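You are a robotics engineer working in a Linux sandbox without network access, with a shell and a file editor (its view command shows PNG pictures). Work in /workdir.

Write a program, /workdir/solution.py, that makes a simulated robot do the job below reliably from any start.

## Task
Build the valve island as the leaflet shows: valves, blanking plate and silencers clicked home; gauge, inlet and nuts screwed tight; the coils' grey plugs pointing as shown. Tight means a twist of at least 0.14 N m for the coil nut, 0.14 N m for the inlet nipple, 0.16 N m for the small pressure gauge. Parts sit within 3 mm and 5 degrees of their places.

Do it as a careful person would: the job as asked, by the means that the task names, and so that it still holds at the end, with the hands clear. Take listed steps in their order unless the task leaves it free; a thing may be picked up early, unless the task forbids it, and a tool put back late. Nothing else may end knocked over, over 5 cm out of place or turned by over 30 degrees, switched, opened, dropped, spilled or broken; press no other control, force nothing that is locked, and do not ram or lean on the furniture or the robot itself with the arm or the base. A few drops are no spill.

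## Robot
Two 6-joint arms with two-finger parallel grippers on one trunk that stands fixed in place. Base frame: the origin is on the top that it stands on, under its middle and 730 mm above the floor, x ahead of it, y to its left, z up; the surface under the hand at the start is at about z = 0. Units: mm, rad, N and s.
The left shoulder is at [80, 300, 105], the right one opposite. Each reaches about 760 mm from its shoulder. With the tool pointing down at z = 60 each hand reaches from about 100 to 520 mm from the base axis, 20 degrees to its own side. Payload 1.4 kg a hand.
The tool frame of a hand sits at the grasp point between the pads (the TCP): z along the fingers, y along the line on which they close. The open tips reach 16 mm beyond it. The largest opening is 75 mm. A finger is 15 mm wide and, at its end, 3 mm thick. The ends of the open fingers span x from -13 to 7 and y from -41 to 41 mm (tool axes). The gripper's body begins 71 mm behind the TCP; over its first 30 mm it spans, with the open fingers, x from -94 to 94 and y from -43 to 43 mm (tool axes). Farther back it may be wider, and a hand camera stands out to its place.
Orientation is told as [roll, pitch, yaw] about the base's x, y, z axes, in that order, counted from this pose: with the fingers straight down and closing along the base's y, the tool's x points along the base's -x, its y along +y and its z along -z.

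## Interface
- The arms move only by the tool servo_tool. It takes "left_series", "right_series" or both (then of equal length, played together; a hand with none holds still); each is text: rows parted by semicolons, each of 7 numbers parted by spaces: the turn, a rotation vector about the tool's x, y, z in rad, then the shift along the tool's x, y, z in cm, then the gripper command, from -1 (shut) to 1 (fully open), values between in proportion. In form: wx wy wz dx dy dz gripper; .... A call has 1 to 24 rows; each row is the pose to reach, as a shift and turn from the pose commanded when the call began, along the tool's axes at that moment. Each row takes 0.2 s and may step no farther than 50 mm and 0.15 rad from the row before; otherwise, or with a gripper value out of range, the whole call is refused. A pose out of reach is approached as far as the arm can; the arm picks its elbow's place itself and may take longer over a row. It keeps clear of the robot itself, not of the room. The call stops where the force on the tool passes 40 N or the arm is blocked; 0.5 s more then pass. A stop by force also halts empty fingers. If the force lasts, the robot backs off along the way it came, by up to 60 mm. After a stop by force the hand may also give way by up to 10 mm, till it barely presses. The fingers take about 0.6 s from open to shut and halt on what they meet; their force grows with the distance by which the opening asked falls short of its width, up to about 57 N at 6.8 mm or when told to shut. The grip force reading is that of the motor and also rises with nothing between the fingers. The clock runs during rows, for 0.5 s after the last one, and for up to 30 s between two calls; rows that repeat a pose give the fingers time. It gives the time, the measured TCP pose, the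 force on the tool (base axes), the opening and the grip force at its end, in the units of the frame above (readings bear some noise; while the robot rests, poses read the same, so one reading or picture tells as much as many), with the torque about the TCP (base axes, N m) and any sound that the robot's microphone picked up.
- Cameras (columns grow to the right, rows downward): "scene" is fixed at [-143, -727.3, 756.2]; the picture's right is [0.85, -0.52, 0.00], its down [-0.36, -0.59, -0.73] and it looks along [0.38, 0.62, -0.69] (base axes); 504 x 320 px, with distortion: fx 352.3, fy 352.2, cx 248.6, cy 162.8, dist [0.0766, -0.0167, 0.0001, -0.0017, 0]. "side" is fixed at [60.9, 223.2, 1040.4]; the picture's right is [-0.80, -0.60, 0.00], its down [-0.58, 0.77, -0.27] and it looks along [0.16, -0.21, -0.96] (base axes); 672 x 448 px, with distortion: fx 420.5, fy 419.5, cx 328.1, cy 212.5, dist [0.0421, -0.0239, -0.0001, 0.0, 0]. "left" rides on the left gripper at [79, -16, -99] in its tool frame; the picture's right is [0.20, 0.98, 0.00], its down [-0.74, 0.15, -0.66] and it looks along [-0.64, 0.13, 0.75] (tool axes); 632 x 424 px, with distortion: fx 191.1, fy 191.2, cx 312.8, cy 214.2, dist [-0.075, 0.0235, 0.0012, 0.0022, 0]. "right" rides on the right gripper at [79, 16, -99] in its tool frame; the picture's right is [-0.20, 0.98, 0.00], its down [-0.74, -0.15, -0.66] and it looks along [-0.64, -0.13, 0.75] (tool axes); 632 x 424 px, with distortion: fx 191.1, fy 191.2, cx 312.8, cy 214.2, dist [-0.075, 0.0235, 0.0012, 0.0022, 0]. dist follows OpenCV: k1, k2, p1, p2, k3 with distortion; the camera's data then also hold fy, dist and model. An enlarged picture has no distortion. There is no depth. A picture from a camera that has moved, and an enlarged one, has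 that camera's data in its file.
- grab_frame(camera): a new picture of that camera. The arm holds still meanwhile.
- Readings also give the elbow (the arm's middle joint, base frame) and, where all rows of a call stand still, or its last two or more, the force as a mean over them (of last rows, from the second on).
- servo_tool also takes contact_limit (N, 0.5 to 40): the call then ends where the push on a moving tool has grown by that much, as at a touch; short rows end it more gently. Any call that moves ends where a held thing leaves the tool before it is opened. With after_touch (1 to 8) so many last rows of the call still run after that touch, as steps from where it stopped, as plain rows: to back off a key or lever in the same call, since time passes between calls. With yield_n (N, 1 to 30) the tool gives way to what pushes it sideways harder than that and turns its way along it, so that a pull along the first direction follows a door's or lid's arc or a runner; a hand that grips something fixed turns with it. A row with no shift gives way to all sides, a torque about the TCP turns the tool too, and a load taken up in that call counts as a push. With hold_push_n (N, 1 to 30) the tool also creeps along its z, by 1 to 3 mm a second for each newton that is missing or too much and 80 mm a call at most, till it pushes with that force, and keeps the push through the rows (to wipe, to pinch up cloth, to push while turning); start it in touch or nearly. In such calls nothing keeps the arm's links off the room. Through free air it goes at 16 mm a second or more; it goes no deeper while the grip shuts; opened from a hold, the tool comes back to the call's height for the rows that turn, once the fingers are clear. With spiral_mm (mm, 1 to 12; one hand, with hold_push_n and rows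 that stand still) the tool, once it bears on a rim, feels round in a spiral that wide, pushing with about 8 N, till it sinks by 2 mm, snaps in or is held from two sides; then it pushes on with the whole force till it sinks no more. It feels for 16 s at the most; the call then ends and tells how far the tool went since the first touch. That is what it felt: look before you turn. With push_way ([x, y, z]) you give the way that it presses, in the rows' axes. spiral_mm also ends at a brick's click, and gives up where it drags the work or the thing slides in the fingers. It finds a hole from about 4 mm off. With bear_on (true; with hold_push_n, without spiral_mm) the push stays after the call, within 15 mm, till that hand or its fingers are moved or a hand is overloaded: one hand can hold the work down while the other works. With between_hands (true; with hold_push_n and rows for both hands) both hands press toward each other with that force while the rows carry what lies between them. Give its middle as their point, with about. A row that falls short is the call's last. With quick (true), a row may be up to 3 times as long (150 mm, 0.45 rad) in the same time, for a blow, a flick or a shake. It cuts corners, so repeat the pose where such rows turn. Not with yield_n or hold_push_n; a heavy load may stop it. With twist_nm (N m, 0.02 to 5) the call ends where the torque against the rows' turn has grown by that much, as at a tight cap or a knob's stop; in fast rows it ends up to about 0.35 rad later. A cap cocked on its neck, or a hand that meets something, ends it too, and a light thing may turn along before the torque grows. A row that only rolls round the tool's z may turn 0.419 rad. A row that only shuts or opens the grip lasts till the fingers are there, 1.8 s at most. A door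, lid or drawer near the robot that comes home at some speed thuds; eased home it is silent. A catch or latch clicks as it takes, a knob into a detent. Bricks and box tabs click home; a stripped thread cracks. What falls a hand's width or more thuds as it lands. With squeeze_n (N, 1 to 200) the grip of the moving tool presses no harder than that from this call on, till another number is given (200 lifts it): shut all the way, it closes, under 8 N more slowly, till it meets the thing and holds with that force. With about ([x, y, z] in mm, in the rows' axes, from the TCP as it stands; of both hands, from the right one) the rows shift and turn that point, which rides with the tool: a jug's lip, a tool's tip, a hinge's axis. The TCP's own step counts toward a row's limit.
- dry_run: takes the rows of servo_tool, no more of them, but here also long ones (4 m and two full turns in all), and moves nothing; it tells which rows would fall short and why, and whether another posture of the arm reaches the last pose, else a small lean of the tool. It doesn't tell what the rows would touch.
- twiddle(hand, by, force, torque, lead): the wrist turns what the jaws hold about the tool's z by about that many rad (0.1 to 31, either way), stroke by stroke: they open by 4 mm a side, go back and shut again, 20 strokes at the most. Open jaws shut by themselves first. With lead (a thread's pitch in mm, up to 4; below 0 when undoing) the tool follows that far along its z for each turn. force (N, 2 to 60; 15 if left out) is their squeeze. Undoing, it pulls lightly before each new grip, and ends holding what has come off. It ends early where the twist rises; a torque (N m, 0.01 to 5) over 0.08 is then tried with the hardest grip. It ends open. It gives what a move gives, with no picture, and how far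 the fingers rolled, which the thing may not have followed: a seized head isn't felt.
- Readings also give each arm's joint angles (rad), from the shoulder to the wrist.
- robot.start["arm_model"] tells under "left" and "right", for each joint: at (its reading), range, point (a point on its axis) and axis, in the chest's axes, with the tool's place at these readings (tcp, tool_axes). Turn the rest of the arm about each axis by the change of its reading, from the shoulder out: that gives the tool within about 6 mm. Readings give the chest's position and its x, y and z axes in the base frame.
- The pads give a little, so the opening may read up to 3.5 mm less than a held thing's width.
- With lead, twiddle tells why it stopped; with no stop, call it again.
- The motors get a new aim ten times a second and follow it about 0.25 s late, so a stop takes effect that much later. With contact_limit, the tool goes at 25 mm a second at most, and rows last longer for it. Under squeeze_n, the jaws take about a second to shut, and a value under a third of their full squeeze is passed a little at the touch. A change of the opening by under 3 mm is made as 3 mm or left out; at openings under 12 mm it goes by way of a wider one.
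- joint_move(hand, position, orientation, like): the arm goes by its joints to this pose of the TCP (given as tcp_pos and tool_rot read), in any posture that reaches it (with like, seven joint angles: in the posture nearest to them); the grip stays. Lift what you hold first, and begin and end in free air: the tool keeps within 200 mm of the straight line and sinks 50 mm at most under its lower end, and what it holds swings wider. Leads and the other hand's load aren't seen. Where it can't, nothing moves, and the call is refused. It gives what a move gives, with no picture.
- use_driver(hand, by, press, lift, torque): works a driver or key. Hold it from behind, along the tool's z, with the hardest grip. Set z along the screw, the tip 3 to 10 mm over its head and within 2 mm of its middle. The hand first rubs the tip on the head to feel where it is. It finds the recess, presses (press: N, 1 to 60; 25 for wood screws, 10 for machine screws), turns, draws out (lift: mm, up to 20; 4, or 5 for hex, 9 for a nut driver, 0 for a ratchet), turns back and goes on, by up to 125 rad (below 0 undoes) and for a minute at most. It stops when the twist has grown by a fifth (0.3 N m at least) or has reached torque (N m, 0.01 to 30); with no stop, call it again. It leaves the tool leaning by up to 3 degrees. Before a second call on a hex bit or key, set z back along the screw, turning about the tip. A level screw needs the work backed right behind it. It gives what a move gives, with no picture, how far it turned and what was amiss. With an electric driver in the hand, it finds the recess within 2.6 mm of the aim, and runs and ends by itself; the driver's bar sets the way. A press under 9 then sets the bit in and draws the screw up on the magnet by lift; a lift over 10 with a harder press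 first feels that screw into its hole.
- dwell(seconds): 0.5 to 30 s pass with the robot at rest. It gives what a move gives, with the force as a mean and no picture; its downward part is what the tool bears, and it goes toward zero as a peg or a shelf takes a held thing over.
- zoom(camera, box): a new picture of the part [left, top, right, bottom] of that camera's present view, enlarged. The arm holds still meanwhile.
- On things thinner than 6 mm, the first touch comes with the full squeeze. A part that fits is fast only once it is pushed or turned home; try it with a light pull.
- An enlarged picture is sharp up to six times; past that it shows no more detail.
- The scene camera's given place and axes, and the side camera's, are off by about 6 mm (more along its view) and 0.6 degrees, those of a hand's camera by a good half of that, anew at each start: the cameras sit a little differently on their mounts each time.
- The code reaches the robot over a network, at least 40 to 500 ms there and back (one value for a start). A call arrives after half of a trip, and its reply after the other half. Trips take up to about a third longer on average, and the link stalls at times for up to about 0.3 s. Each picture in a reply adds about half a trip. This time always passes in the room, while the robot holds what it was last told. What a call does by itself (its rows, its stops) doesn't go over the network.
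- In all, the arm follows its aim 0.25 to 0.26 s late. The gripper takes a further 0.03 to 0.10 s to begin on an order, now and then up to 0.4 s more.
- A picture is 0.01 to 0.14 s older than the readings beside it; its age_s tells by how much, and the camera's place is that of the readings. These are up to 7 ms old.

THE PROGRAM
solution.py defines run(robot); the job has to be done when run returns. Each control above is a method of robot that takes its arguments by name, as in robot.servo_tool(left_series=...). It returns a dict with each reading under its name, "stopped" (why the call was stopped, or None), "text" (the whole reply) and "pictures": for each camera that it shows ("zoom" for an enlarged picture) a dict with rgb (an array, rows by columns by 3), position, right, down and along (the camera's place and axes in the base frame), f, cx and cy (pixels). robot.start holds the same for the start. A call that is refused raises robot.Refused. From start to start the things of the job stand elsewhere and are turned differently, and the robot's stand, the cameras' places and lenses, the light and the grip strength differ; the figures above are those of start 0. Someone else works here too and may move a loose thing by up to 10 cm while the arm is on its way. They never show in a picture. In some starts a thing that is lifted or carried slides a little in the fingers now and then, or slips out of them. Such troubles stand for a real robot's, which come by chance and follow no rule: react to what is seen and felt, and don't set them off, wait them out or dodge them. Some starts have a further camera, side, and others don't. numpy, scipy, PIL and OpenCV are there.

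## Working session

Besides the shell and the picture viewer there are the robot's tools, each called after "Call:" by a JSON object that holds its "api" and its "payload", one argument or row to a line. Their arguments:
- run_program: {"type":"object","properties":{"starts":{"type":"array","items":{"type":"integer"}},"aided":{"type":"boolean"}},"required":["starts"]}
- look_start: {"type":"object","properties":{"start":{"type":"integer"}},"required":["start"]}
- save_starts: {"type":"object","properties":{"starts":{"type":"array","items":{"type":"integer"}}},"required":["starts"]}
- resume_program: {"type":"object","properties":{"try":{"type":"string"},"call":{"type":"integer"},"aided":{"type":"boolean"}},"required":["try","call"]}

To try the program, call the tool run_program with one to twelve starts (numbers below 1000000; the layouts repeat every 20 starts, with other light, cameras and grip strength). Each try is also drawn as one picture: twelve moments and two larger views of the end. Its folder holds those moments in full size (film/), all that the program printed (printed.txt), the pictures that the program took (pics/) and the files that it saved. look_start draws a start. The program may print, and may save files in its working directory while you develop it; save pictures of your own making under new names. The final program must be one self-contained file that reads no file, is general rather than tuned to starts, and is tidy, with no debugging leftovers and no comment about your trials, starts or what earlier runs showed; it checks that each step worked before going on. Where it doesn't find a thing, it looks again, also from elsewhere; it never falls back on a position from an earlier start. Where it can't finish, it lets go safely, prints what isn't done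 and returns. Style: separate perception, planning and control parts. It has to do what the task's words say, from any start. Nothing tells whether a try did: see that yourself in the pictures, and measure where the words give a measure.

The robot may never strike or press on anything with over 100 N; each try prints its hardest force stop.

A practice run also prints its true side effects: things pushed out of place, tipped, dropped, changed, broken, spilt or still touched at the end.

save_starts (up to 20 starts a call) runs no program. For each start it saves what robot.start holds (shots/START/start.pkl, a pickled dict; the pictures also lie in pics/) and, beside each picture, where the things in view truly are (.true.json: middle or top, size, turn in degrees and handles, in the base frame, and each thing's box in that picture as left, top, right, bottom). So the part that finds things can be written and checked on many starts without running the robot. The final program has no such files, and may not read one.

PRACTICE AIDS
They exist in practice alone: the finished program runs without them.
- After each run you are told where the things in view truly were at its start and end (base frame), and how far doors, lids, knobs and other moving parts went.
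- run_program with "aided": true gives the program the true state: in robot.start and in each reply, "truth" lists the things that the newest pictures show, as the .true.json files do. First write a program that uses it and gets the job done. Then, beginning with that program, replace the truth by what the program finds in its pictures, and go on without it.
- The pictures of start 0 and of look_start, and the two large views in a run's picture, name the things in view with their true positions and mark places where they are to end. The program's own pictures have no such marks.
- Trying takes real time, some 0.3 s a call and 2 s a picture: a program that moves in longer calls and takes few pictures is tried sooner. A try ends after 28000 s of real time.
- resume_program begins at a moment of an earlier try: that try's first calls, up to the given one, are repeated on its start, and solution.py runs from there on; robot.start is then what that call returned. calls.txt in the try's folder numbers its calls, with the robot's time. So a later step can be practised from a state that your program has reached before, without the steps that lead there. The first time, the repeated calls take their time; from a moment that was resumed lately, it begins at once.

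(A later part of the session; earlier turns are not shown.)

```bash
cd /workdir && cat src/00_head.py src/10_geometry.py src/27_kinds.py
```

```text
"""Builds the valve island with two soft arms and their hand cameras.

Geometry    poses, solid models of the things, the arms' kinematics
Perception  fits the models to pictures, calibrates the arms, finds the parts
Planning    chooses grasps, regrasps and free paths
Control     moves the arms; picks, sets down, clicks in and screws in
Job         the leaflet's steps, each checked before the next

Lengths are in mm, angles in rad, forces in N.  A pose is a 4 x 4 matrix.
"""
from collections import Counter
from contextlib import suppress
from dataclasses import dataclass, field
from functools import cache, cached_property, lru_cache
from itertools import product

import cv2
import numpy as np
from scipy.spatial import ConvexHull, cKDTree
from scipy.spatial.transform import Rotation
# ======================================================================================
# Geometry: poses
# ======================================================================================

X, Y, Z = np.eye(3)


def norm(vectors):
    return np.linalg.norm(vectors, axis=-1)


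def unit(vectors):
    vectors = np.asarray(vectors, float)
    return vectors / np.maximum(norm(vectors), 1e-12)[..., None]


def pose(rotation=np.eye(3), position=(0, 0, 0)):
    rotation, position = np.asarray(rotation, float), np.asarray(position, float)
    result = np.zeros(np.broadcast_shapes(rotation.shape[:-2], position.shape[:-1]) + (4, 4))
    result[..., :3, :3], result[..., :3, 3], result[..., 3, 3] = rotation, position, 1
    return result


def shift(x, y, z):
    return pose(position=np.stack(np.broadcast_arrays(x, y, z), -1))


def turn(axis, angle=1.0):
    """The pose that turns by angle * axis, a rotation vector."""
    vector = np.asarray(angle, float)[..., None] * np.asarray(axis, float)
    matrix = Rotation.from_rotvec(vector.reshape(-1, 3)).as_matrix()
    return pose(matrix.reshape(vector.shape[:-1] + (3, 3)))


def inverse(poses):
    back = np.swapaxes(poses[..., :3, :3], -1, -2)
    return pose(back, -(back @ poses[..., :3, 3:])[..., 0])


def carry(poses, points):
    """Points of the inner frame, told in the outer one."""
    turned = np.asarray(points, float) @ np.swapaxes(poses[..., :3, :3], -1, -2)
    return turned + (poses[..., :3, 3] if poses.ndim == 2 else poses[..., None, :3, 3])


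def as_step(poses):
    """Six numbers for a pose: its shift, then its rotation vector."""
    vector = Rotation.from_matrix(poses[..., :3, :3].reshape(-1, 3, 3)).as_rotvec()
    return np.concatenate([poses[..., :3, 3], vector.reshape(poses.shape[:-2] + (3,))], -1)


def as_pose(steps):
    steps = np.asarray(steps, float)
    return pose(position=steps[..., :3]) @ turn(steps[..., 3:])


def between(first, second):
    return as_step(inverse(first) @ second)


def moved(poses, vector):
    """The poses shifted along the outer frame's axes."""
    return pose(position=vector) @ poses


def on_table(x, y, yaw, z=0.0):
    return shift(x, y, z) @ turn(Z, yaw)


def yaw_of(poses):
    return np.arctan2(poses[..., 1, 0], poses[..., 0, 0])


def tilt_of(poses):
    return np.arccos(np.clip(poses[..., 2, 2], -1, 1))


def aligning(first, second):
    """The shortest turn that takes one direction into the other."""
    first, second = unit(first), unit(second)
    axis = np.cross(first, second)
    if norm(axis) < 1e-6:
        axis = np.cross(first, X if abs(first[0]) < 0.9 else Y)
    return turn(unit(axis), np.arccos(np.clip(first @ second, -1, 1)))


def circle_steps(count):
    return 2 * np.pi * np.arange(count) / count


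def sphere_points(count):
    z = 1 - (2 * np.arange(count) + 1) / count
    angle = np.arange(count) * np.pi * (3 - np.sqrt(5))
    return np.c_[np.sqrt(1 - z * z)[:, None] * np.c_[np.cos(angle), np.sin(angle)], z]


# ======================================================================================
# Geometry: the arms
# ======================================================================================

# Joints, alike for both arms: heading, shoulder, elbow, wrist pitch, wrist yaw, roll.
SHOULDER = np.array([20.0, 0, 105])
UPPER_ARM = np.array([0.0, 0, 264])
FOREARM = np.array([-60.0, 0, 245])
WRIST = np.array([0.0, 0, 74])
HAND = np.array([44.0, 0, 166.25])
LINKS = [(Z, SHOULDER), (Y, UPPER_ARM), (Y, FOREARM), (Y, WRIST), (X, np.zeros(3)), (Z, HAND)]
JOINT_LOW = np.array([-2.5, -1.53, 0.04, -1.535, -1.53, -2.055])
JOINT_HIGH = np.array([2.5, 2.05, 3.05, 1.535, 1.53, 2.055])
TOOL_DOWN = turn(Y, np.pi)


def link_frames(foot, joints):
    """The frame at the far end of each link; the last one is the tool's."""
    frames = [pose(position=foot)]
    for index, (axis, link) in enumerate(LINKS):
        frames.append(frames[-1] @ turn(axis, joints[..., index]) @ pose(position=link))
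    return frames[1:]


def forward(foot, joints):
    return link_frames(foot, joints)[-1]


def backward(foot, tools):
    """Joints for tool poses, with the elbow up; NaN where the arm is too short."""
    wrist = tools[..., :3, 3] - tools[..., :3, :3] @ HAND - foot
    heading = np.arctan2(wrist[..., 1], wrist[..., 0])
    local = turn(Z, -heading) @ tools
    pitch = np.arctan2(local[..., 0, 2], local[..., 2, 2]) % (2 * np.pi)
    side = -np.arcsin(np.clip(local[..., 1, 2], -1, 1))
    roll = np.arctan2(local[..., 1, 0], local[..., 1, 1])
    out = np.hypot(wrist[..., 0], wrist[..., 1]) - SHOULDER[0] - WRIST[2] * np.sin(pitch)
    up = wrist[..., 2] - SHOULDER[2] - WRIST[2] * np.cos(pitch)
    upper, fore = norm(UPPER_ARM), norm(FOREARM)
    cosine = (out ** 2 + up ** 2 - upper ** 2 - fore ** 2) / (2 * upper * fore)
    bend = np.arccos(np.where(np.abs(cosine) < 1, cosine, np.nan))
    shoulder = np.arctan2(out, up) - np.arctan2(fore * np.sin(bend), upper + fore * np.cos(bend))
    elbow = bend - np.arctan2(FOREARM[0], FOREARM[2])
    return np.stack([heading, shoulder, elbow, pitch - shoulder - elbow, side, roll], -1)


def jacobian(foot, joints):
    """The tool's motion in base axes (shift, then turn) for each joint's."""
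    frames = link_frames(foot, joints)
    origins = [np.asarray(foot)] + [frame[:3, 3] for frame in frames[:-1]]
    axes = np.array([frame[:3, :3] @ axis for frame, (axis, _) in zip(frames, LINKS)])
    return np.r_[np.cross(axes, frames[-1][:3, 3] - origins).T, axes.T]


def joint_margin(joints):
    """How far the joints are from their nearest limit; below 0 when out of reach."""
    return np.nan_to_num(np.minimum(joints - JOINT_LOW, JOINT_HIGH - joints).min(-1), nan=-1.0)
# ======================================================================================
# Geometry: the kinds of parts, and where the leaflet puts them
# ======================================================================================

@dataclass(eq=False)
class Kind:
    name: str
    shape: Shape
    colours: tuple                    # the materials that give it away from afar
    ups: list                         # its directions that point up when it rests
    stands: list                      # those of them in which it may be set down
    slack: float                      # the tilt from which it settles into them by itself
    grips: list                       # (point, closing direction, width)
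    twins: list = ()                  # turns that change its looks but little
    flips: list = ()                  # turns, other than about z, that change nothing
    body: Shape = None                # what bears on table and pads, if not the shape as it looks

    def __post_init__(self):
        self.body = self.body or self.shape

    @cached_property
    def turns(self):
        """All turns that change nothing."""
        turns = turn(Z, circle_steps(min(self.shape.folds, 24)))
        return np.concatenate([turns, *[turns @ flip for flip in self.flips]])


def half_turns(centre, *axes):
    return [shift(*centre) @ turn(axis, np.pi) @ inverse(shift(*centre)) for axis in axes]


def valve_kind(name, colour):
    grips = [((0, y, 18), X, 24.2) for y in (-12, 0, 12)] + [((0, 0, z), Y, 57.5) for z in (15, 20)]
    return Kind(name, valve_shape(colour), (colour,), [Z, X, -X, Y, -Y], [Z, X, -X], 0.26,
                [*grips, ((0, STEM, 45), Y, 8.9)], half_turns((0, 0, 15), X, Y, Z))


BLUE_VALVE, RED_VALVE, GREEN_VALVE = (valve_kind(f"{name} valve", colour) for name, colour
                                      in (("blue", BLUE), ("red", RED), ("green", GREEN)))
COIL_KIND = Kind("coil", COIL, (BLACK,), [Z, X, -X, -Z, Y], [Z, X, -X, Y], 0.26,
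                 [((0, 0, 14), X, 23), ((0, 0, 19), X, 23), ((0, 7.875, 17), Y, 42.65),
                  ((0, -5, 14), Z, 26.9)],
                 half_turns((0, 0, 14), Y))
PLATE_KIND = Kind("blanking plate", PLATE, (BLACK,), [Z, X, -Z], [Z, X], 0.3,
                  [((0, 0, z), Y, 57.4) for z in (4, 8, 12)] + [((0, y, 9), X, 24.2) for y in (-12, 0, 12)]
                  + [((0, 0, 8), Z, 15.3)], half_turns((0, 0, 8), Y))
NUT_KIND = Kind("coil nut", NUT, (BRASS,), [Z, X], [Z], 0.4, [((0, 0, 7), Y, 20.45), ((0, 0, 6), Z, 11.6)],
                flips=half_turns((0, 0, 6), X))
SILENCER_KIND = Kind("silencer", SILENCER, (WHITE,), [X], [X], 0.0,
                     [*[((0, 0, z), Y, 14.85) for z in (30, 39, 22, 15, 45)], ((0, 0, 25), Z, 49)])
NIPPLE_KIND = Kind("inlet nipple", NIPPLE, (BRASS,), [X, Z], [Z, X], 0.0,
                   [*[((0, 0, 29), way, 11.3) for way in turn(Z, circle_steps(24)[:4])[:, :3, 0]],
                    ((0, 0, 37), Y, 11.3), ((0, 0, 15), X, 19.95),
                    ((0, 0, 21), Z, 41.6), ((3, 0, 21), Z, 41.6)],
                   [*half_turns((0, 0, 17), X), turn(Z, np.pi / 6)], body=NIPPLE_BODY)
GAUGE_LEANING = unit([0.73, 0, 0.68])
GAUGE_KIND = Kind("gauge", GAUGE, (WHITE, BLACK), [Z, GAUGE_LEANING, X, -Z], [GAUGE_LEANING, X], 0.13,
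                  [((0, 0, 26), Y, 39.7), ((0, 0, 17.6), Z, 35.05)])


@dataclass(eq=False)
class Seat:
    """Where a part belongs, in the manifold's frame, and how it gets there."""

    kind: Kind
    at: tuple
    way: str                          # "screw", "click" or "slide"
    travel: float                     # from the first touch to home
    lean: float                       # the most by which the tool may lean from the part's axis
    torque: float = 0.0               # N m that count as tight
    wrench: tuple = None              # the TCP's height on the part, and the width, for tightening

    @property
    def centred(self):
        return shift(*self.at)


# The leaflet's steps, in its order.  Stems and grey plugs point away from the blue tag.
VALVE_STATIONS = [STATIONS[index] for index in (0, 1, 3)]
SEATS = [
    Seat(GAUGE_KIND, (GAUGE_PORT, 0, TOP - 7.5), "screw", 7.5, 0.0, 0.16, (35, 39.7)),
    Seat(NIPPLE_KIND, (INLET_PORT, 0, TOP - 8), "screw", 8, 0.0, 0.14, (27.5, 23)),
    *[Seat(SILENCER_KIND, (SILENCER_PORT, y, TOP - 11.7), "click", 11.2, 0.95) for y in (21, -21)],
    Seat(BLUE_VALVE, (STATIONS[0], 0, TOP), "click", 8, 0.3),
    Seat(RED_VALVE, (STATIONS[1], 0, TOP), "click", 8, 0.3),
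    Seat(PLATE_KIND, (STATIONS[2], 0, TOP), "click", 8, 0.3),
    Seat(GREEN_VALVE, (STATIONS[3], 0, TOP), "click", 8, 0.3),
    *[Seat(COIL_KIND, (x, STEM, TOP + VALVE_HEIGHT), "slide", 37, 0.45) for x in VALVE_STATIONS],
    *[Seat(NUT_KIND, (x, STEM, TOP + VALVE_HEIGHT + COIL_HEIGHT), "screw", 9, 0.0, 0.14, (20.5, 20.45))
      for x in VALVE_STATIONS],
]
NEEDED = Counter(seat.kind for seat in SEATS)


@dataclass(eq=False)
class Thing:
    """A shape at a pose.  Parts have a kind; they are loose, held or fitted."""

    shape: Shape
    place: np.ndarray
    kind: Kind = None
    state: str = "loose"
    seat: Seat = None
    surprises: int = 0                # how often it has looked otherwise than thought, as it lies

    @property
    def centre(self):
        return carry(self.place, self.shape.centre)

    def __iter__(self):
        return iter((self.shape, self.place))
```

```bash
cd /workdir && cat src/50_space.py src/57_berth.py
```

```text
# ======================================================================================
# Planning: free space, paths and viewpoints
# ======================================================================================

class Relief:
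    """The heights of what stands on the table, for asking how clear of it points are."""

    CELL, CORNER, SIZE = 1.5, np.array([-150.0, -780.0]), (620, 1040)
    RADII = (0, 1.5, 3, 4.5, 7.5, 12, 21, 45)

    def __init__(self, things):
        heights = np.zeros(self.SIZE, np.float32)
        for shape, place in things:
            for solid in shape.solids:
                self.raise_to(heights, solid, place)
        self.layers = [heights]
        for inner, outer in zip(self.RADII, self.RADII[1:]):
            width = 2 * round((outer - inner) / self.CELL) + 1
            brush = cv2.getStructuringElement(cv2.MORPH_ELLIPSE, (width, width))
            self.layers.append(cv2.dilate(self.layers[-1], brush))
        self.layers = np.array(self.layers).reshape(len(self.RADII), -1)

    def cells(self, points):
        return np.rint((points[..., :2] - self.CORNER) / self.CELL).astype(np.int32).clip(
            0, np.array(self.SIZE) - 1)

    def raise_to(self, heights, solid, place):
        cells = self.cells(carry(place, solid.corners))
        (x0, y0), (x1, y1) = cells.min(0), cells.max(0) + 1
        grid = np.moveaxis(np.mgrid[x0:x1, y0:y1], 0, -1) * self.CELL + self.CORNER
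        top, bottom = np.full(grid.shape[:2], np.inf), np.full(grid.shape[:2], -np.inf)
        for *normal, offset in solid.planes @ inverse(place):
            level = (0.5 * np.hypot(*normal[:2]) - offset - grid @ normal[:2]) / (normal[2] or 1e-9)
            top, bottom = (np.minimum(top, level), bottom) if normal[2] >= 0 else (top, np.maximum(bottom, level))
        patch = heights[x0:x1, y0:y1]
        patch[:] = np.where(top >= bottom, np.maximum(patch, top), patch)

    def height(self, points, layer=0):
        cells = self.cells(points)
        return self.layers[layer][cells[..., 0] * self.SIZE[1] + cells[..., 1]]

    def clearance(self, points):
        """The least clearance within each set of points, up to 21 mm; below 0 when inside."""
        cells = self.cells(points)
        index = cells[..., 0] * self.SIZE[1] + cells[..., 1]
        over = [(points[..., 2] - layer[index]).min(-1) for layer in self.layers[:-1]]
        sideways = [np.maximum(gap, radius) for gap, radius in zip(over[1:], self.RADII)]
        return np.min([over[0], *sideways], 0).clip(None, self.RADII[-2])


@cache
def hand_points(gap, side):
    """Points on the fingers' ends, on the rest of the hand, and the hand's corners."""
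    shape = hand_shape(gap, side)
    ends = np.r_[Shape(finger_solids(gap), spacing=4.0).points, shape.corners]
    rest = np.r_[shape.points, shape.corners, shape.surface(120)[0]]
    return ends[ends[:, 2] > -14], rest[rest[:, 2] <= -14], shape.corners


def distance_to_rod(points, start, end):
    span, points = (end - start)[..., None, :], points - start[..., None, :]
    share = ((points * span).sum(-1) / (span * span).sum(-1)).clip(0, 1)
    return norm(points - share[..., None] * span).min(-1)


def limbs_clear(arm, joints, gap, relief):
    """Whether the limbs keep off the room, the hand off its arm, the wrist off the foot's axis."""
    frames = link_frames(arm.foot, joints)
    shoulder, elbow, wrist, knuckle = (frame[..., :3, 3] for frame in frames[:4])
    limbs = np.stack([knuckle, knuckle - 60 * frames[3][..., :3, 0], wrist, elbow,
                      (wrist + elbow) / 2, (shoulder + elbow) / 2], -2)
    hand = carry(frames[-1], hand_points(int(np.ceil(gap)), arm.side)[2])
    return (((limbs[..., 2] - relief.height(limbs, -1)).min(-1) > 50)
            & (((knuckle - arm.foot) * frames[0][..., :3, 0]).sum(-1) > 70)
            & (distance_to_rod(hand, shoulder, elbow) > 60)
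            & (distance_to_rod(hand, arm.foot, shoulder) > 85))


def room_for(arm, joints, gap, relief, load=None):
    """The clearance of the fingers' ends, and of the rest of the hand with the load's points."""
    ends, rest, _ = hand_points(int(np.ceil(gap)), arm.side)
    tools = arm.tool_at(joints)
    rest = relief.clearance(carry(tools, rest if load is None else np.r_[rest, load]))
    return (relief.clearance(carry(tools, ends)),
            np.where(limbs_clear(arm, joints, gap, relief), rest, np.minimum(rest, -10)))


def folded(heading):
    """A posture with the hand high and near the arm's foot."""
    return np.array([heading, -0.3, 1.6, 1.45, 0.0, 0.0])


def hover_over(arm, tool, relief, least, room, load=None):
    """Joints for a clear pose over the tool's; it leans outward where the arm needs that."""
    across = unit(np.cross(tool[:3, 3] - arm.foot, Z))
    rises, leans = grid_of(least + np.array([0, 10, 20, 35, 50, 70]), [0, 0.08, 0.16, 0.25, 0.4]).reshape(-1, 2).T
    joints = arm.joints_for(pose(position=tool[:3, 3] + rises[:, None] * Z) @ turn(across, leans) @ pose(tool[:3, :3]))
    joints = joints[joint_margin(joints) > 0.02]
    if len(joints):
        return joints[np.minimum(np.minimum(*room_for(arm, joints, arm.opening, relief, load)), room).argmax()]


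def tour(postures, start):
    """The postures' indices in an order that keeps the ways short."""
    left, order = list(range(len(postures))), []
    while left:
        order.append(left.pop(norm(postures[left] - start).argmin()))
        start = postures[order[-1]]
    return order


def spread_out(points, count, first=0):
    """The indices of points that lie far from each other."""
    chosen, distances = [first], norm(points - points[first])
    while len(chosen) < min(count, len(points)):
        chosen.append(distances.argmax())
        distances = np.minimum(distances, norm(points - points[chosen[-1]]))
    return chosen


def plan_path(arm, goal, relief, load=None):
    """Joints from the arm's aim to the goal, by way of two higher postures where needed."""
    def detours(joints):
        raised, fold = np.array([0, -0.55, -0.15, 0, 0, 0]), (folded(joints[0]) - joints) * [1, 1, 1, 1, 1, 0]
        return joints + np.array([0 * raised, raised / 4, raised / 2, fold / 2, raised, fold])

    def room(path):
        return np.minimum(*room_for(arm, path, arm.gap, relief, load))

    def by_way_of(vias):
        corners = [arm.aim, *np.clip(vias, JOINT_LOW + 0.03, JOINT_HIGH - 0.03), goal]
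        path = np.concatenate([np.linspace(a, b, 2 + int(np.abs(b - a).max() / 0.04))
                               for a, b in zip(corners, corners[1:])])
        travelled = np.r_[0, np.cumsum(np.abs(np.diff(path, axis=0)) @ [400, 400, 400, 240, 170, 100])]
        needed = np.minimum.reduce([np.full(len(path), 20.0), at_start - 1 + travelled / 10,
                                    at_goal - 1 + (travelled[-1] - travelled) / 10])
        lack = (needed - room(path)).clip(0)
        return lack.max() + lack.mean(), vias, path

    at_start, at_goal = room(np.array([arm.aim, goal]))
    pairs = sorted(np.ndindex(6, 6), key=sum)
    best = (np.inf, None, None)
    for count in range(300):
        if count < len(pairs):
            vias = np.array([detours(arm.aim)[pairs[count][0]], detours(goal)[pairs[count][1]]])
        else:
            vias = best[1] + RANDOM.normal(size=(2, 6)) * RANDOM.random((2, 1)) * [0.3, 0.2, 0.3, 0.3, 0.3, 1.0]
        best = min(best, by_way_of(vias), key=lambda way: way[0])
        if best[0] <= count / 30:
            return best[2]
    return None


def viewpoints(arm, target, distance, relief, slants=(0.3, 0.6, 0.9), load=None):
    """Clear postures whose camera sees the target past the fingers, and the lines of sight."""
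    sights = np.array([turn(Z, bearing)[:3, :3] @ [np.sin(slant), 0, np.cos(slant)]
                       for slant in slants for bearing in circle_steps(12)])
    looking = np.array([aligning(Z, -sight) for sight in sights])
    looking[:, :3, 3] = target + distance * sights
    cameras = (looking[:, None, None] @ turn(Z, circle_steps(16))[:, None]
               @ turn(X, [-0.2, -0.55]))
    joints = arm.joints_for(cameras.reshape(-1, 4, 4) @ inverse(arm.mount))
    sights = np.repeat(sights, 32, 0)
    fine = joint_margin(joints) > 0.1
    joints, sights = joints[fine], sights[fine]
    fine = tilt_of(arm.tool_at(joints) @ TOOL_DOWN) < 1.15
    joints, sights = joints[fine], sights[fine]
    fine = np.minimum(*room_for(arm, joints, arm.gap, relief, load)) >= 20
    return joints[fine], sights[fine]
# ======================================================================================
# Planning: where the manifold should stand, and how to slide it there
# ======================================================================================

SLIDING_GRASPS = (shift(0, 0, TOP + 2) @ turn(Y, np.pi + np.array([0, 0.2, -0.2, 0.4, -0.4]))[:, None]
                  @ turn(Z, [0, np.pi])).reshape(-1, 4, 4)
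MANIFOLD_WIDTH, FLANGE = 67.0, MANIFOLD.corners.max(0)[:2]


@dataclass
class Slide:
    arm: object
    grasp: np.ndarray
    path: np.ndarray                  # the manifold's poses
    blockers: list                    # loose parts that have to go first

    @property
    def swept(self):
        return carry(self.path[::3], [[x, 0, 0] for x in (-110, -40, 40, 110)]).reshape(-1, 3)


def berth_costs(places, scene, arms):
    """By how many mm the seats still to be filled lie out of easy reach, at these poses."""
    costs = np.zeros(len(places))
    for kind, far in ((NUT_KIND, 360), (COIL_KIND, 400), (NIPPLE_KIND, 410), (GAUGE_KIND, 410)):
        seats = [seat.at for seat in scene.empty_seats() if seat.kind is kind]
        if seats:
            parts = np.mean([part.centre for part in scene.loose(kind)] or [np.zeros(3)], 0)
            seats = carry(places, seats)[..., :2]
            out = norm(seats - min(arms, key=lambda arm: norm(arm.foot - parts)).foot[:2])
            costs += ((out - far).clip(0) + (230 - out).clip(0) + (135 - norm(seats)).clip(0)).max(1)
    return costs


def can_finish(scene, place, reliefs):
    """Whether each empty seat can be reached with a grasp that the table allows, at this pose."""
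    island = [(MANIFOLD, place)]
    for seat in SEATS:
        if seat in scene.empty_seats():
            planner = Planner(scene, seat.kind, reliefs([scene.manifold, *scene.parts], island))
            planner.add_seat(seat, place)
            if not np.isfinite([costs[holds_of(seat.kind)[0]] for costs in planner.costs.values()]).any():
                return False
        island.append((seat.kind.shape, place @ seat.centred))
    return True


def in_the_way(part, path):
    gaps = (np.abs(carry(inverse(path) @ part.place, part.shape.outline)[..., :2]) - FLANGE).max(2).min(1)
    return gaps[1:].min() < min(gaps[0] - 0.5, 5) or gaps[-1] < 12


def plan_slide(scene, reliefs, unmovable):
    """The slide that gains most for its trouble, if any."""
    start, arms = levelled(scene.manifold.place), list(reliefs())
    x, y, yaw = *start[:2, 3], yaw_of(start)
    changes = grid_of(np.arange(200, 321, 15) - x, np.arange(-110, 61, 15) - y, np.arange(-1.6, 1.61, 0.16))
    changes = changes.reshape(-1, 3)
    now = berth_costs(start[None], scene, arms)[0] + 200 * (not can_finish(scene, start, reliefs))
    gains = now - berth_costs(on_table(*(changes + [x, y, yaw]).T), scene, arms) - norm(changes * [1, 1, 100]) / 12
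    rim, share = MANIFOLD.points[MANIFOLD.points[:, 2] < 1], np.linspace(0, 1, 16)[:, None]
    ground, options = Relief(scene.obstacles([scene.manifold, *scene.parts])), []
    for index, early in product(np.flatnonzero(gains > 8), (1, 2.5, 0.4)):
        path = on_table(*([x, y, yaw] + changes[index] * share ** [1, 1, early]).T)
        rims = carry(path, rim)
        if max(ground.height(rims[first:], layer).max() for first, layer in ((1, 0), (3, 3), (-1, 5))) < 0.5:
            blockers = [part for part in scene.having("loose") if in_the_way(part, path)]
            gain = gains[index] - 15 * len(blockers) - abs(early - 1)
            if gain > 8 and not set(blockers) & unmovable:
                options.append((gain, path, blockers))
    for _, path, blockers in sorted(options, key=lambda option: -option[0])[:60]:
        tools = (path[::3, None] @ SLIDING_GRASPS).reshape(-1, 4, 4)
        strains = {arm: strain(arm, tools, np.full(len(tools), MANIFOLD_WIDTH), relief).reshape(6, -1).max(0)
                   + np.pi - tilt_of(SLIDING_GRASPS) for arm, relief in reliefs([scene.manifold, *blockers]).items()}
        arm = min(strains, key=lambda arm: strains[arm].min())
        if np.isfinite(strains[arm].min()) and can_finish(scene, path[-1], reliefs):
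            return Slide(arm, SLIDING_GRASPS[strains[arm].argmin()], path, blockers)
    return None
```

```bash
cd /workdir && cat src/55_grasps.py
```

```text
# ======================================================================================
# Planning: grasps, and the way of a part to its seat
# ======================================================================================

TIP = 16.0                 # the fingers end this far beyond the TCP
LIFT = 30.0                # straight way above each grasp
SEAT_PLAY = 3.5            # between a fitted part and each finger that lets go of it
PAD = grid_of(np.arange(-7, 4.1, 1), [0.0], np.arange(-2, TIP + 0.1, 1.5)).reshape(-1, 3)


@dataclass
class Grasps:
    tools: np.ndarray                 # the tool's poses in the part's frame
    widths: np.ndarray
    costs: np.ndarray


@cache
def grasps_of(kind):
    """All grasps whose pads lie well on the part while the rest of the hand keeps off it."""
    shape, found = kind.body, []
    turns = (turn(Y, circle_steps(48))[:, None] @ turn(Z, [0, np.pi])).reshape(-1, 4, 4)
    for point, direction, width in kind.grips:
        sets = shift(*point) @ aligning(Y, direction) @ turns[:, None] @ shift(0, 0, np.array([3.5, 7, 11]) - TIP)
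        tools = sets.reshape(-1, 4, 4)
        touch = np.min([(shape.depth(carry(tools, PAD + side * (width / 2 - 0.5) * Y)) > 0).mean(1)
                        for side in (1, -1)], 0)
        ends, rest, _ = hand_points(int(width) + 3, 1)
        fingers = np.r_[ends[::2], rest[norm(rest) < 70], PAD[::3] + (width / 2 + 1) * Y,
                        PAD[::3] - (width / 2 + 1) * Y]
        fine = touch > 0.07
        fine[fine] = shape.depth(carry(tools[fine], fingers)).max(1) < 0
        cost = 0.25 / touch[fine] + norm(point - shape.centre) / 25
        found.append((tools[fine], np.full(len(cost), width), cost))
    return Grasps(*map(np.concatenate, zip(*found)))


def opening_for(width, play):
    return min(width + 2 * play, OPEN)


def way_out(tools):
    """The direction along the pads that is nearest to straight up."""
    return unit(Z - tools[..., :3, 1] * tools[..., 2:3, 1])


def over_table(tools, widths):
    """Whether the open hand stays above z = 0."""
    fine = np.zeros(len(tools), bool)
    for width in np.unique(widths):
        corners, these = hand_points(int(width) + 10, 1)[2], widths == width
        heights = tools[these, 2, :3] @ corners.T + tools[these, 2, 3:]
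        fine[these] = (heights > np.where(corners[:, 2] > -14, 1.2, 2.5)).all(1)
    return fine


def strain(arm, tools, widths, relief, rise=LIFT, play=5.0):
    """A cost for holding the open hand at each pose and rising from it; endless where it can't."""
    if len(tools) > 10000:
        return np.concatenate([strain(arm, *half, relief, rise, play)
                               for half in zip(np.array_split(tools, 2), np.array_split(widths, 2))])
    costs = np.full(len(tools), np.inf)
    near = np.flatnonzero(over_table(tools, widths) & (norm(tools[:, :3, 3] - arm.foot) < 700))
    joints = arm.joints_for(tools[near])
    margin = np.minimum(joint_margin(joints), joint_margin(arm.joints_for(moved(tools[near], rise * Z))))
    for width in np.unique(widths):
        these = np.flatnonzero((widths[near] == width) & (margin > 0.03))
        for chunk in np.array_split(these, 1 + len(these) // 500):
            ends, rest = room_for(arm, joints[chunk], opening_for(width, play), relief)
            fine = (ends >= 1.2) & (rest >= 2.5)
            costs[near[chunk[fine]]] = 3 / ends[fine] + 6 / rest[fine] + 0.12 / margin[chunk[fine]]
    return costs + 3 * np.abs(tools[:, 2, 1])


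def grounded(shape, place):
    return moved(place, -carry(place, shape.corners)[:, 2].min() * Z)


@cache
def holds_of(kind):
    """The ways to hold a kind that stands at the origin, or is tipped and will settle there.

    For each: the grasp's index, the stance's index, the tip, the held pose and the settled one."""
    shape, grasps, rows = kind.body, grasps_of(kind), []
    for stance, up in enumerate(kind.stands):
        rest = grounded(shape, aligning(up, Z) @ inverse(shift(*shape.centre)))
        corners, left = carry(rest, shape.corners), np.ones(len(grasps.tools), bool)
        tips = [(0.0, X), *product((kind.slack / 2, kind.slack), (X, -X, Y, -Y))]
        for (tip, way), twin in product(tips, kind.turns):
            edge = pose(position=way * (corners[corners[:, 2] < 1] @ way).max())
            held = grounded(shape, edge @ turn(np.cross(Z, way), tip) @ inverse(edge) @ rest @ twin)
            tools = held @ grasps.tools
            fine = left & (np.abs(tools[:, 2, 1]) < 0.06 + tip) & over_table(tools, grasps.widths)
            rows += [(index, stance, tip, held, rest @ twin) for index in np.flatnonzero(fine)]
            left &= ~fine
    return [np.array(column) for column in zip(*rows)]


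def free_spots(scene, relief, arms, radius, shunned):
    """Level, roomy places: some within easy reach of each arm, some that both can reach."""
    def around(diameter):
        return spots[:, None] + np.c_[ring(diameter, 16), np.zeros(16)]

    spots = grid_of(np.arange(150, 470, 10.0), np.arange(-570, 571, 10.0), [0.0]).reshape(-1, 3)
    spots[:, 2] = relief.height(spots)
    for point in shunned:
        spots = spots[norm(spots[:, :2] - point[:2]) > 110]
    if len(scene.clutter):
        spots = spots[cKDTree(scene.clutter[:, :2]).query(spots[:, :2], [4])[0][:, 0] > radius + 5]
    spots = spots[(relief.height(spots, 6) < np.minimum(spots[:, 2], BOARD_TOP) + 1)
                  & (relief.height(around(44)).min(1) > spots[:, 2] - 1)]
    uneven = (np.abs(relief.height(around(2 * radius + 6), 3) - spots[:, 2:]) > 1).mean(1)
    crowd = np.mean([relief.height(around(diameter), 6) > 25 for diameter in (70, 130, 220)], (0, 2))
    outs, chosen = np.array([norm(spots - arm.foot) for arm in arms]), []
    for out in (*outs, outs.max(0)):
        count = len(chosen) + 4
        for spot in spots[np.argsort(4 * uneven + 4 * crowd + np.abs(out - 320) / 80)]:
            if len(chosen) < count and all(norm(spot - other) > 45 for other in chosen):
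                chosen.append(spot)
    return np.reshape(chosen, (-1, 3))


def rests_freely(shape, places, relief):
    """Whether the shape stands on level ground at these poses, with room round it."""
    points = carry(places, shape.outline)
    floor = points[..., 2].min(1, keepdims=True)
    return ((relief.height(points, 4) < floor + 1.5) & (relief.height(points) > floor - 1.5)).all(1)


@dataclass
class Move:
    """One pick and put."""

    arm: object
    part: Thing
    grasp: np.ndarray
    width: float
    play: float                       # between each open finger and the part
    goal: np.ndarray                  # the part's pose as the fingers open
    rest: np.ndarray                  # its pose afterwards
    seat: Seat                        # None where it is only set down
    cost: float
    origin: np.ndarray = None         # its pose before

    @property
    def holds(self):
        return self.arm.opening == 0 and self.arm.gap > max(self.width - 12, 4)

    @property
    def load(self):
        """The held part's outline in the tool's frame."""
        return carry(inverse(self.grasp), self.part.shape.outline) if self.part.state == "held" else None


class Planner:
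    """Plans backward for one kind: what each grasp leads to, for each arm, and at what cost."""

    def __init__(self, scene, kind, reliefs, shunned=()):
        self.scene, self.kind, self.reliefs, self.shunned = scene, kind, reliefs, shunned
        self.grasps = grasps_of(kind)
        self.costs = {arm: np.full(len(self.grasps.tools), np.inf) for arm in reliefs}
        self.puts = {arm: {} for arm in reliefs}

    def offer(self, arm, indices, costs, goals, rests, seat=None):
        """Keeps for each grasp the cheapest way to put the part."""
        costs = costs + self.grasps.costs[indices]
        order = np.argsort(costs)
        for best in order[np.unique(indices[order], return_index=True)[1]]:
            if costs[best] < self.costs[arm][indices[best]]:
                self.costs[arm][indices[best]] = costs[best]
                self.puts[arm][indices[best]] = goals[best], rests[best], seat

    def add_seat(self, seat, manifold):
        """Offers the seat to the grasps that suit it; a thread needs the round grip, on its axis."""
        tools, widths = self.kind.turns[:, None] @ self.grasps.tools, self.grasps.widths
        leans, screwed = np.pi - tilt_of(tools), seat.way == "screw"
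        coaxial = (norm(tools[..., :2, 3]) < 0.1) & (widths == widths[0])
        ways, indices = np.nonzero((leans <= seat.lean + 0.01) & (coaxial | (not screwed)))
        goals = manifold @ seat.centred @ self.kind.turns[ways]
        tools = goals @ self.grasps.tools[indices]
        for arm, relief in self.reliefs.items():
            rolled = np.nan_to_num(arm.joints_for(tools)[:, 5] + 0.8).clip(0)
            costs = (strain(arm, tools, widths[indices], relief, seat.travel + 8, SEAT_PLAY)
                     + 1.5 * leans[ways, indices] * (seat.lean < 0.5) + 0.4 * rolled * screwed)
            self.offer(arm, indices, costs, goals, goals, seat)

    @cached_property
    def stagings(self):
        """Every hold at every free spot and heading: grasp, rest's number, tip, poses and strains."""
        indices, stances, tips, held, settled = holds_of(self.kind)
        relief = next(iter(self.reliefs.values()))
        spots = free_spots(self.scene, relief, self.reliefs, self.kind.shape.radius, self.shunned)
        ontos = on_table(spots[:, :1], spots[:, 1:2], circle_steps(12), spots[:, 2:])
        rests = ontos[:, :, None] @ settled[np.unique(stances, return_index=True)[1]]
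        free = rests_freely(self.kind.body, rests.reshape(-1, 4, 4), relief).reshape(rests.shape[:3])
        spot, heading, hold = np.nonzero(free[..., np.unique(stances, return_inverse=True)[1]])
        onto = ontos[spot, heading]
        alike = (np.abs(settled[hold, 2, 2]) > 0.99) & (self.kind.shape.folds > 2)
        numbers = (spot * 12 + heading * ~alike) * len(self.kind.stands) + stances[hold]
        tools = onto @ (held @ self.grasps.tools[indices])[hold]
        strains = {arm: strain(arm, tools, self.grasps.widths[indices[hold]], relief)
                   + 0.7 * (np.pi - tilt_of(tools)) for arm, relief in self.reliefs.items()}
        fine = np.isfinite(np.min(list(strains.values()), 0))
        onto, hold = onto[fine], hold[fine]
        return (indices[hold], numbers[fine], tips[hold], onto @ held[hold], onto @ settled[hold],
                {arm: costs[fine] for arm, costs in strains.items()})

    def add_staging(self, at_most=np.inf):
        """Offers to set the part down, at the cost of the best way on from there."""
        indices, numbers, tips, goals, rests, strains = self.stagings
        onward = np.full(numbers.max(initial=0) + 1, at_most)
        for arm, costs in strains.items():
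            np.minimum.at(onward, numbers, np.where(tips, np.inf, costs + self.costs[arm][indices]))
        for arm, costs in strains.items():
            self.offer(arm, indices, 2 + costs + 8 * tips + onward[numbers], goals, rests)

    def moves(self, part, reliefs, chance):
        """For each arm and opening, the best move that begins with the part as it lies."""
        for (arm, relief), play in product(reliefs.items(), (5.0, 2.5)):
            usable = np.isfinite(self.costs[arm]) & np.ones((len(self.kind.turns), 1), bool)
            ways, indices = np.nonzero(usable)
            grasps, widths = self.kind.turns[ways] @ self.grasps.tools[indices], self.grasps.widths[indices]
            totals = (self.costs[arm][indices] + chance * RANDOM.random(len(ways)) + 15 / play - 3
                      + strain(arm, part.place @ grasps, widths, relief, play=play))
            if np.isfinite(totals).any():
                best = totals.argmin()
                *places, seat = self.puts[arm][indices[best]]
                yield Move(arm, part, grasps[best], widths[best], play,
                           *(places @ inverse(self.kind.turns[ways[best]])), seat, totals[best])


def cheapest(moves):
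    return min(moves, key=lambda move: move.cost, default=None)


def plan_toward(scene, seat, reliefs, chance, ignored=()):
    """The next move toward filling the seat; `reliefs` gives each arm's, without some things."""
    parts = {part: reliefs([part, *ignored]) for part in scene.loose(seat.kind)}
    planner = Planner(scene, seat.kind, reliefs([*parts, *ignored] if len(parts) == 1 else ignored))
    planner.add_seat(seat, scene.manifold.place)
    for stages in range(4):
        move = cheapest(move for part, own in parts.items() for move in planner.moves(part, own, chance))
        if stages == 3 or move and move.cost < 9 + 7 * stages:
            return move
        planner.add_staging()


def plan_hold(scene, part, reliefs):
    """A move that takes hold of a fitted part and leaves it in its seat."""
    own = reliefs([part])
    planner = Planner(scene, part.kind, own)
    planner.add_seat(part.seat, scene.manifold.place)
    return cheapest(planner.moves(part, own, 0.0))


def plan_removal(scene, part, reliefs, chance, shunned):
    """A move that takes the part anywhere but near these points."""
    planner = Planner(scene, part.kind, reliefs(), shunned)
    planner.add_staging(0.0)
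    return cheapest(planner.moves(part, reliefs([part]), chance))


def plan_move(scene, seat, reliefs, chance):
    """The next move toward filling the seat; where other parts hinder, one that makes room."""
    move = plan_toward(scene, seat, reliefs, chance)
    if move:
        return move
    points = np.array([carry(scene.manifold.place, seat.at), *[part.centre for part in scene.loose(seat.kind)]])
    others, ignored = [part for part in scene.having("loose") if part.kind is not seat.kind], []
    for part in sorted(others, key=lambda part: norm(points - part.centre).min()):
        removal = plan_removal(scene, part, reliefs, chance, [*points, part.centre])
        if removal:
            ignored.append(part)
            if plan_toward(scene, seat, reliefs, chance, ignored):
                return removal
    return None
```

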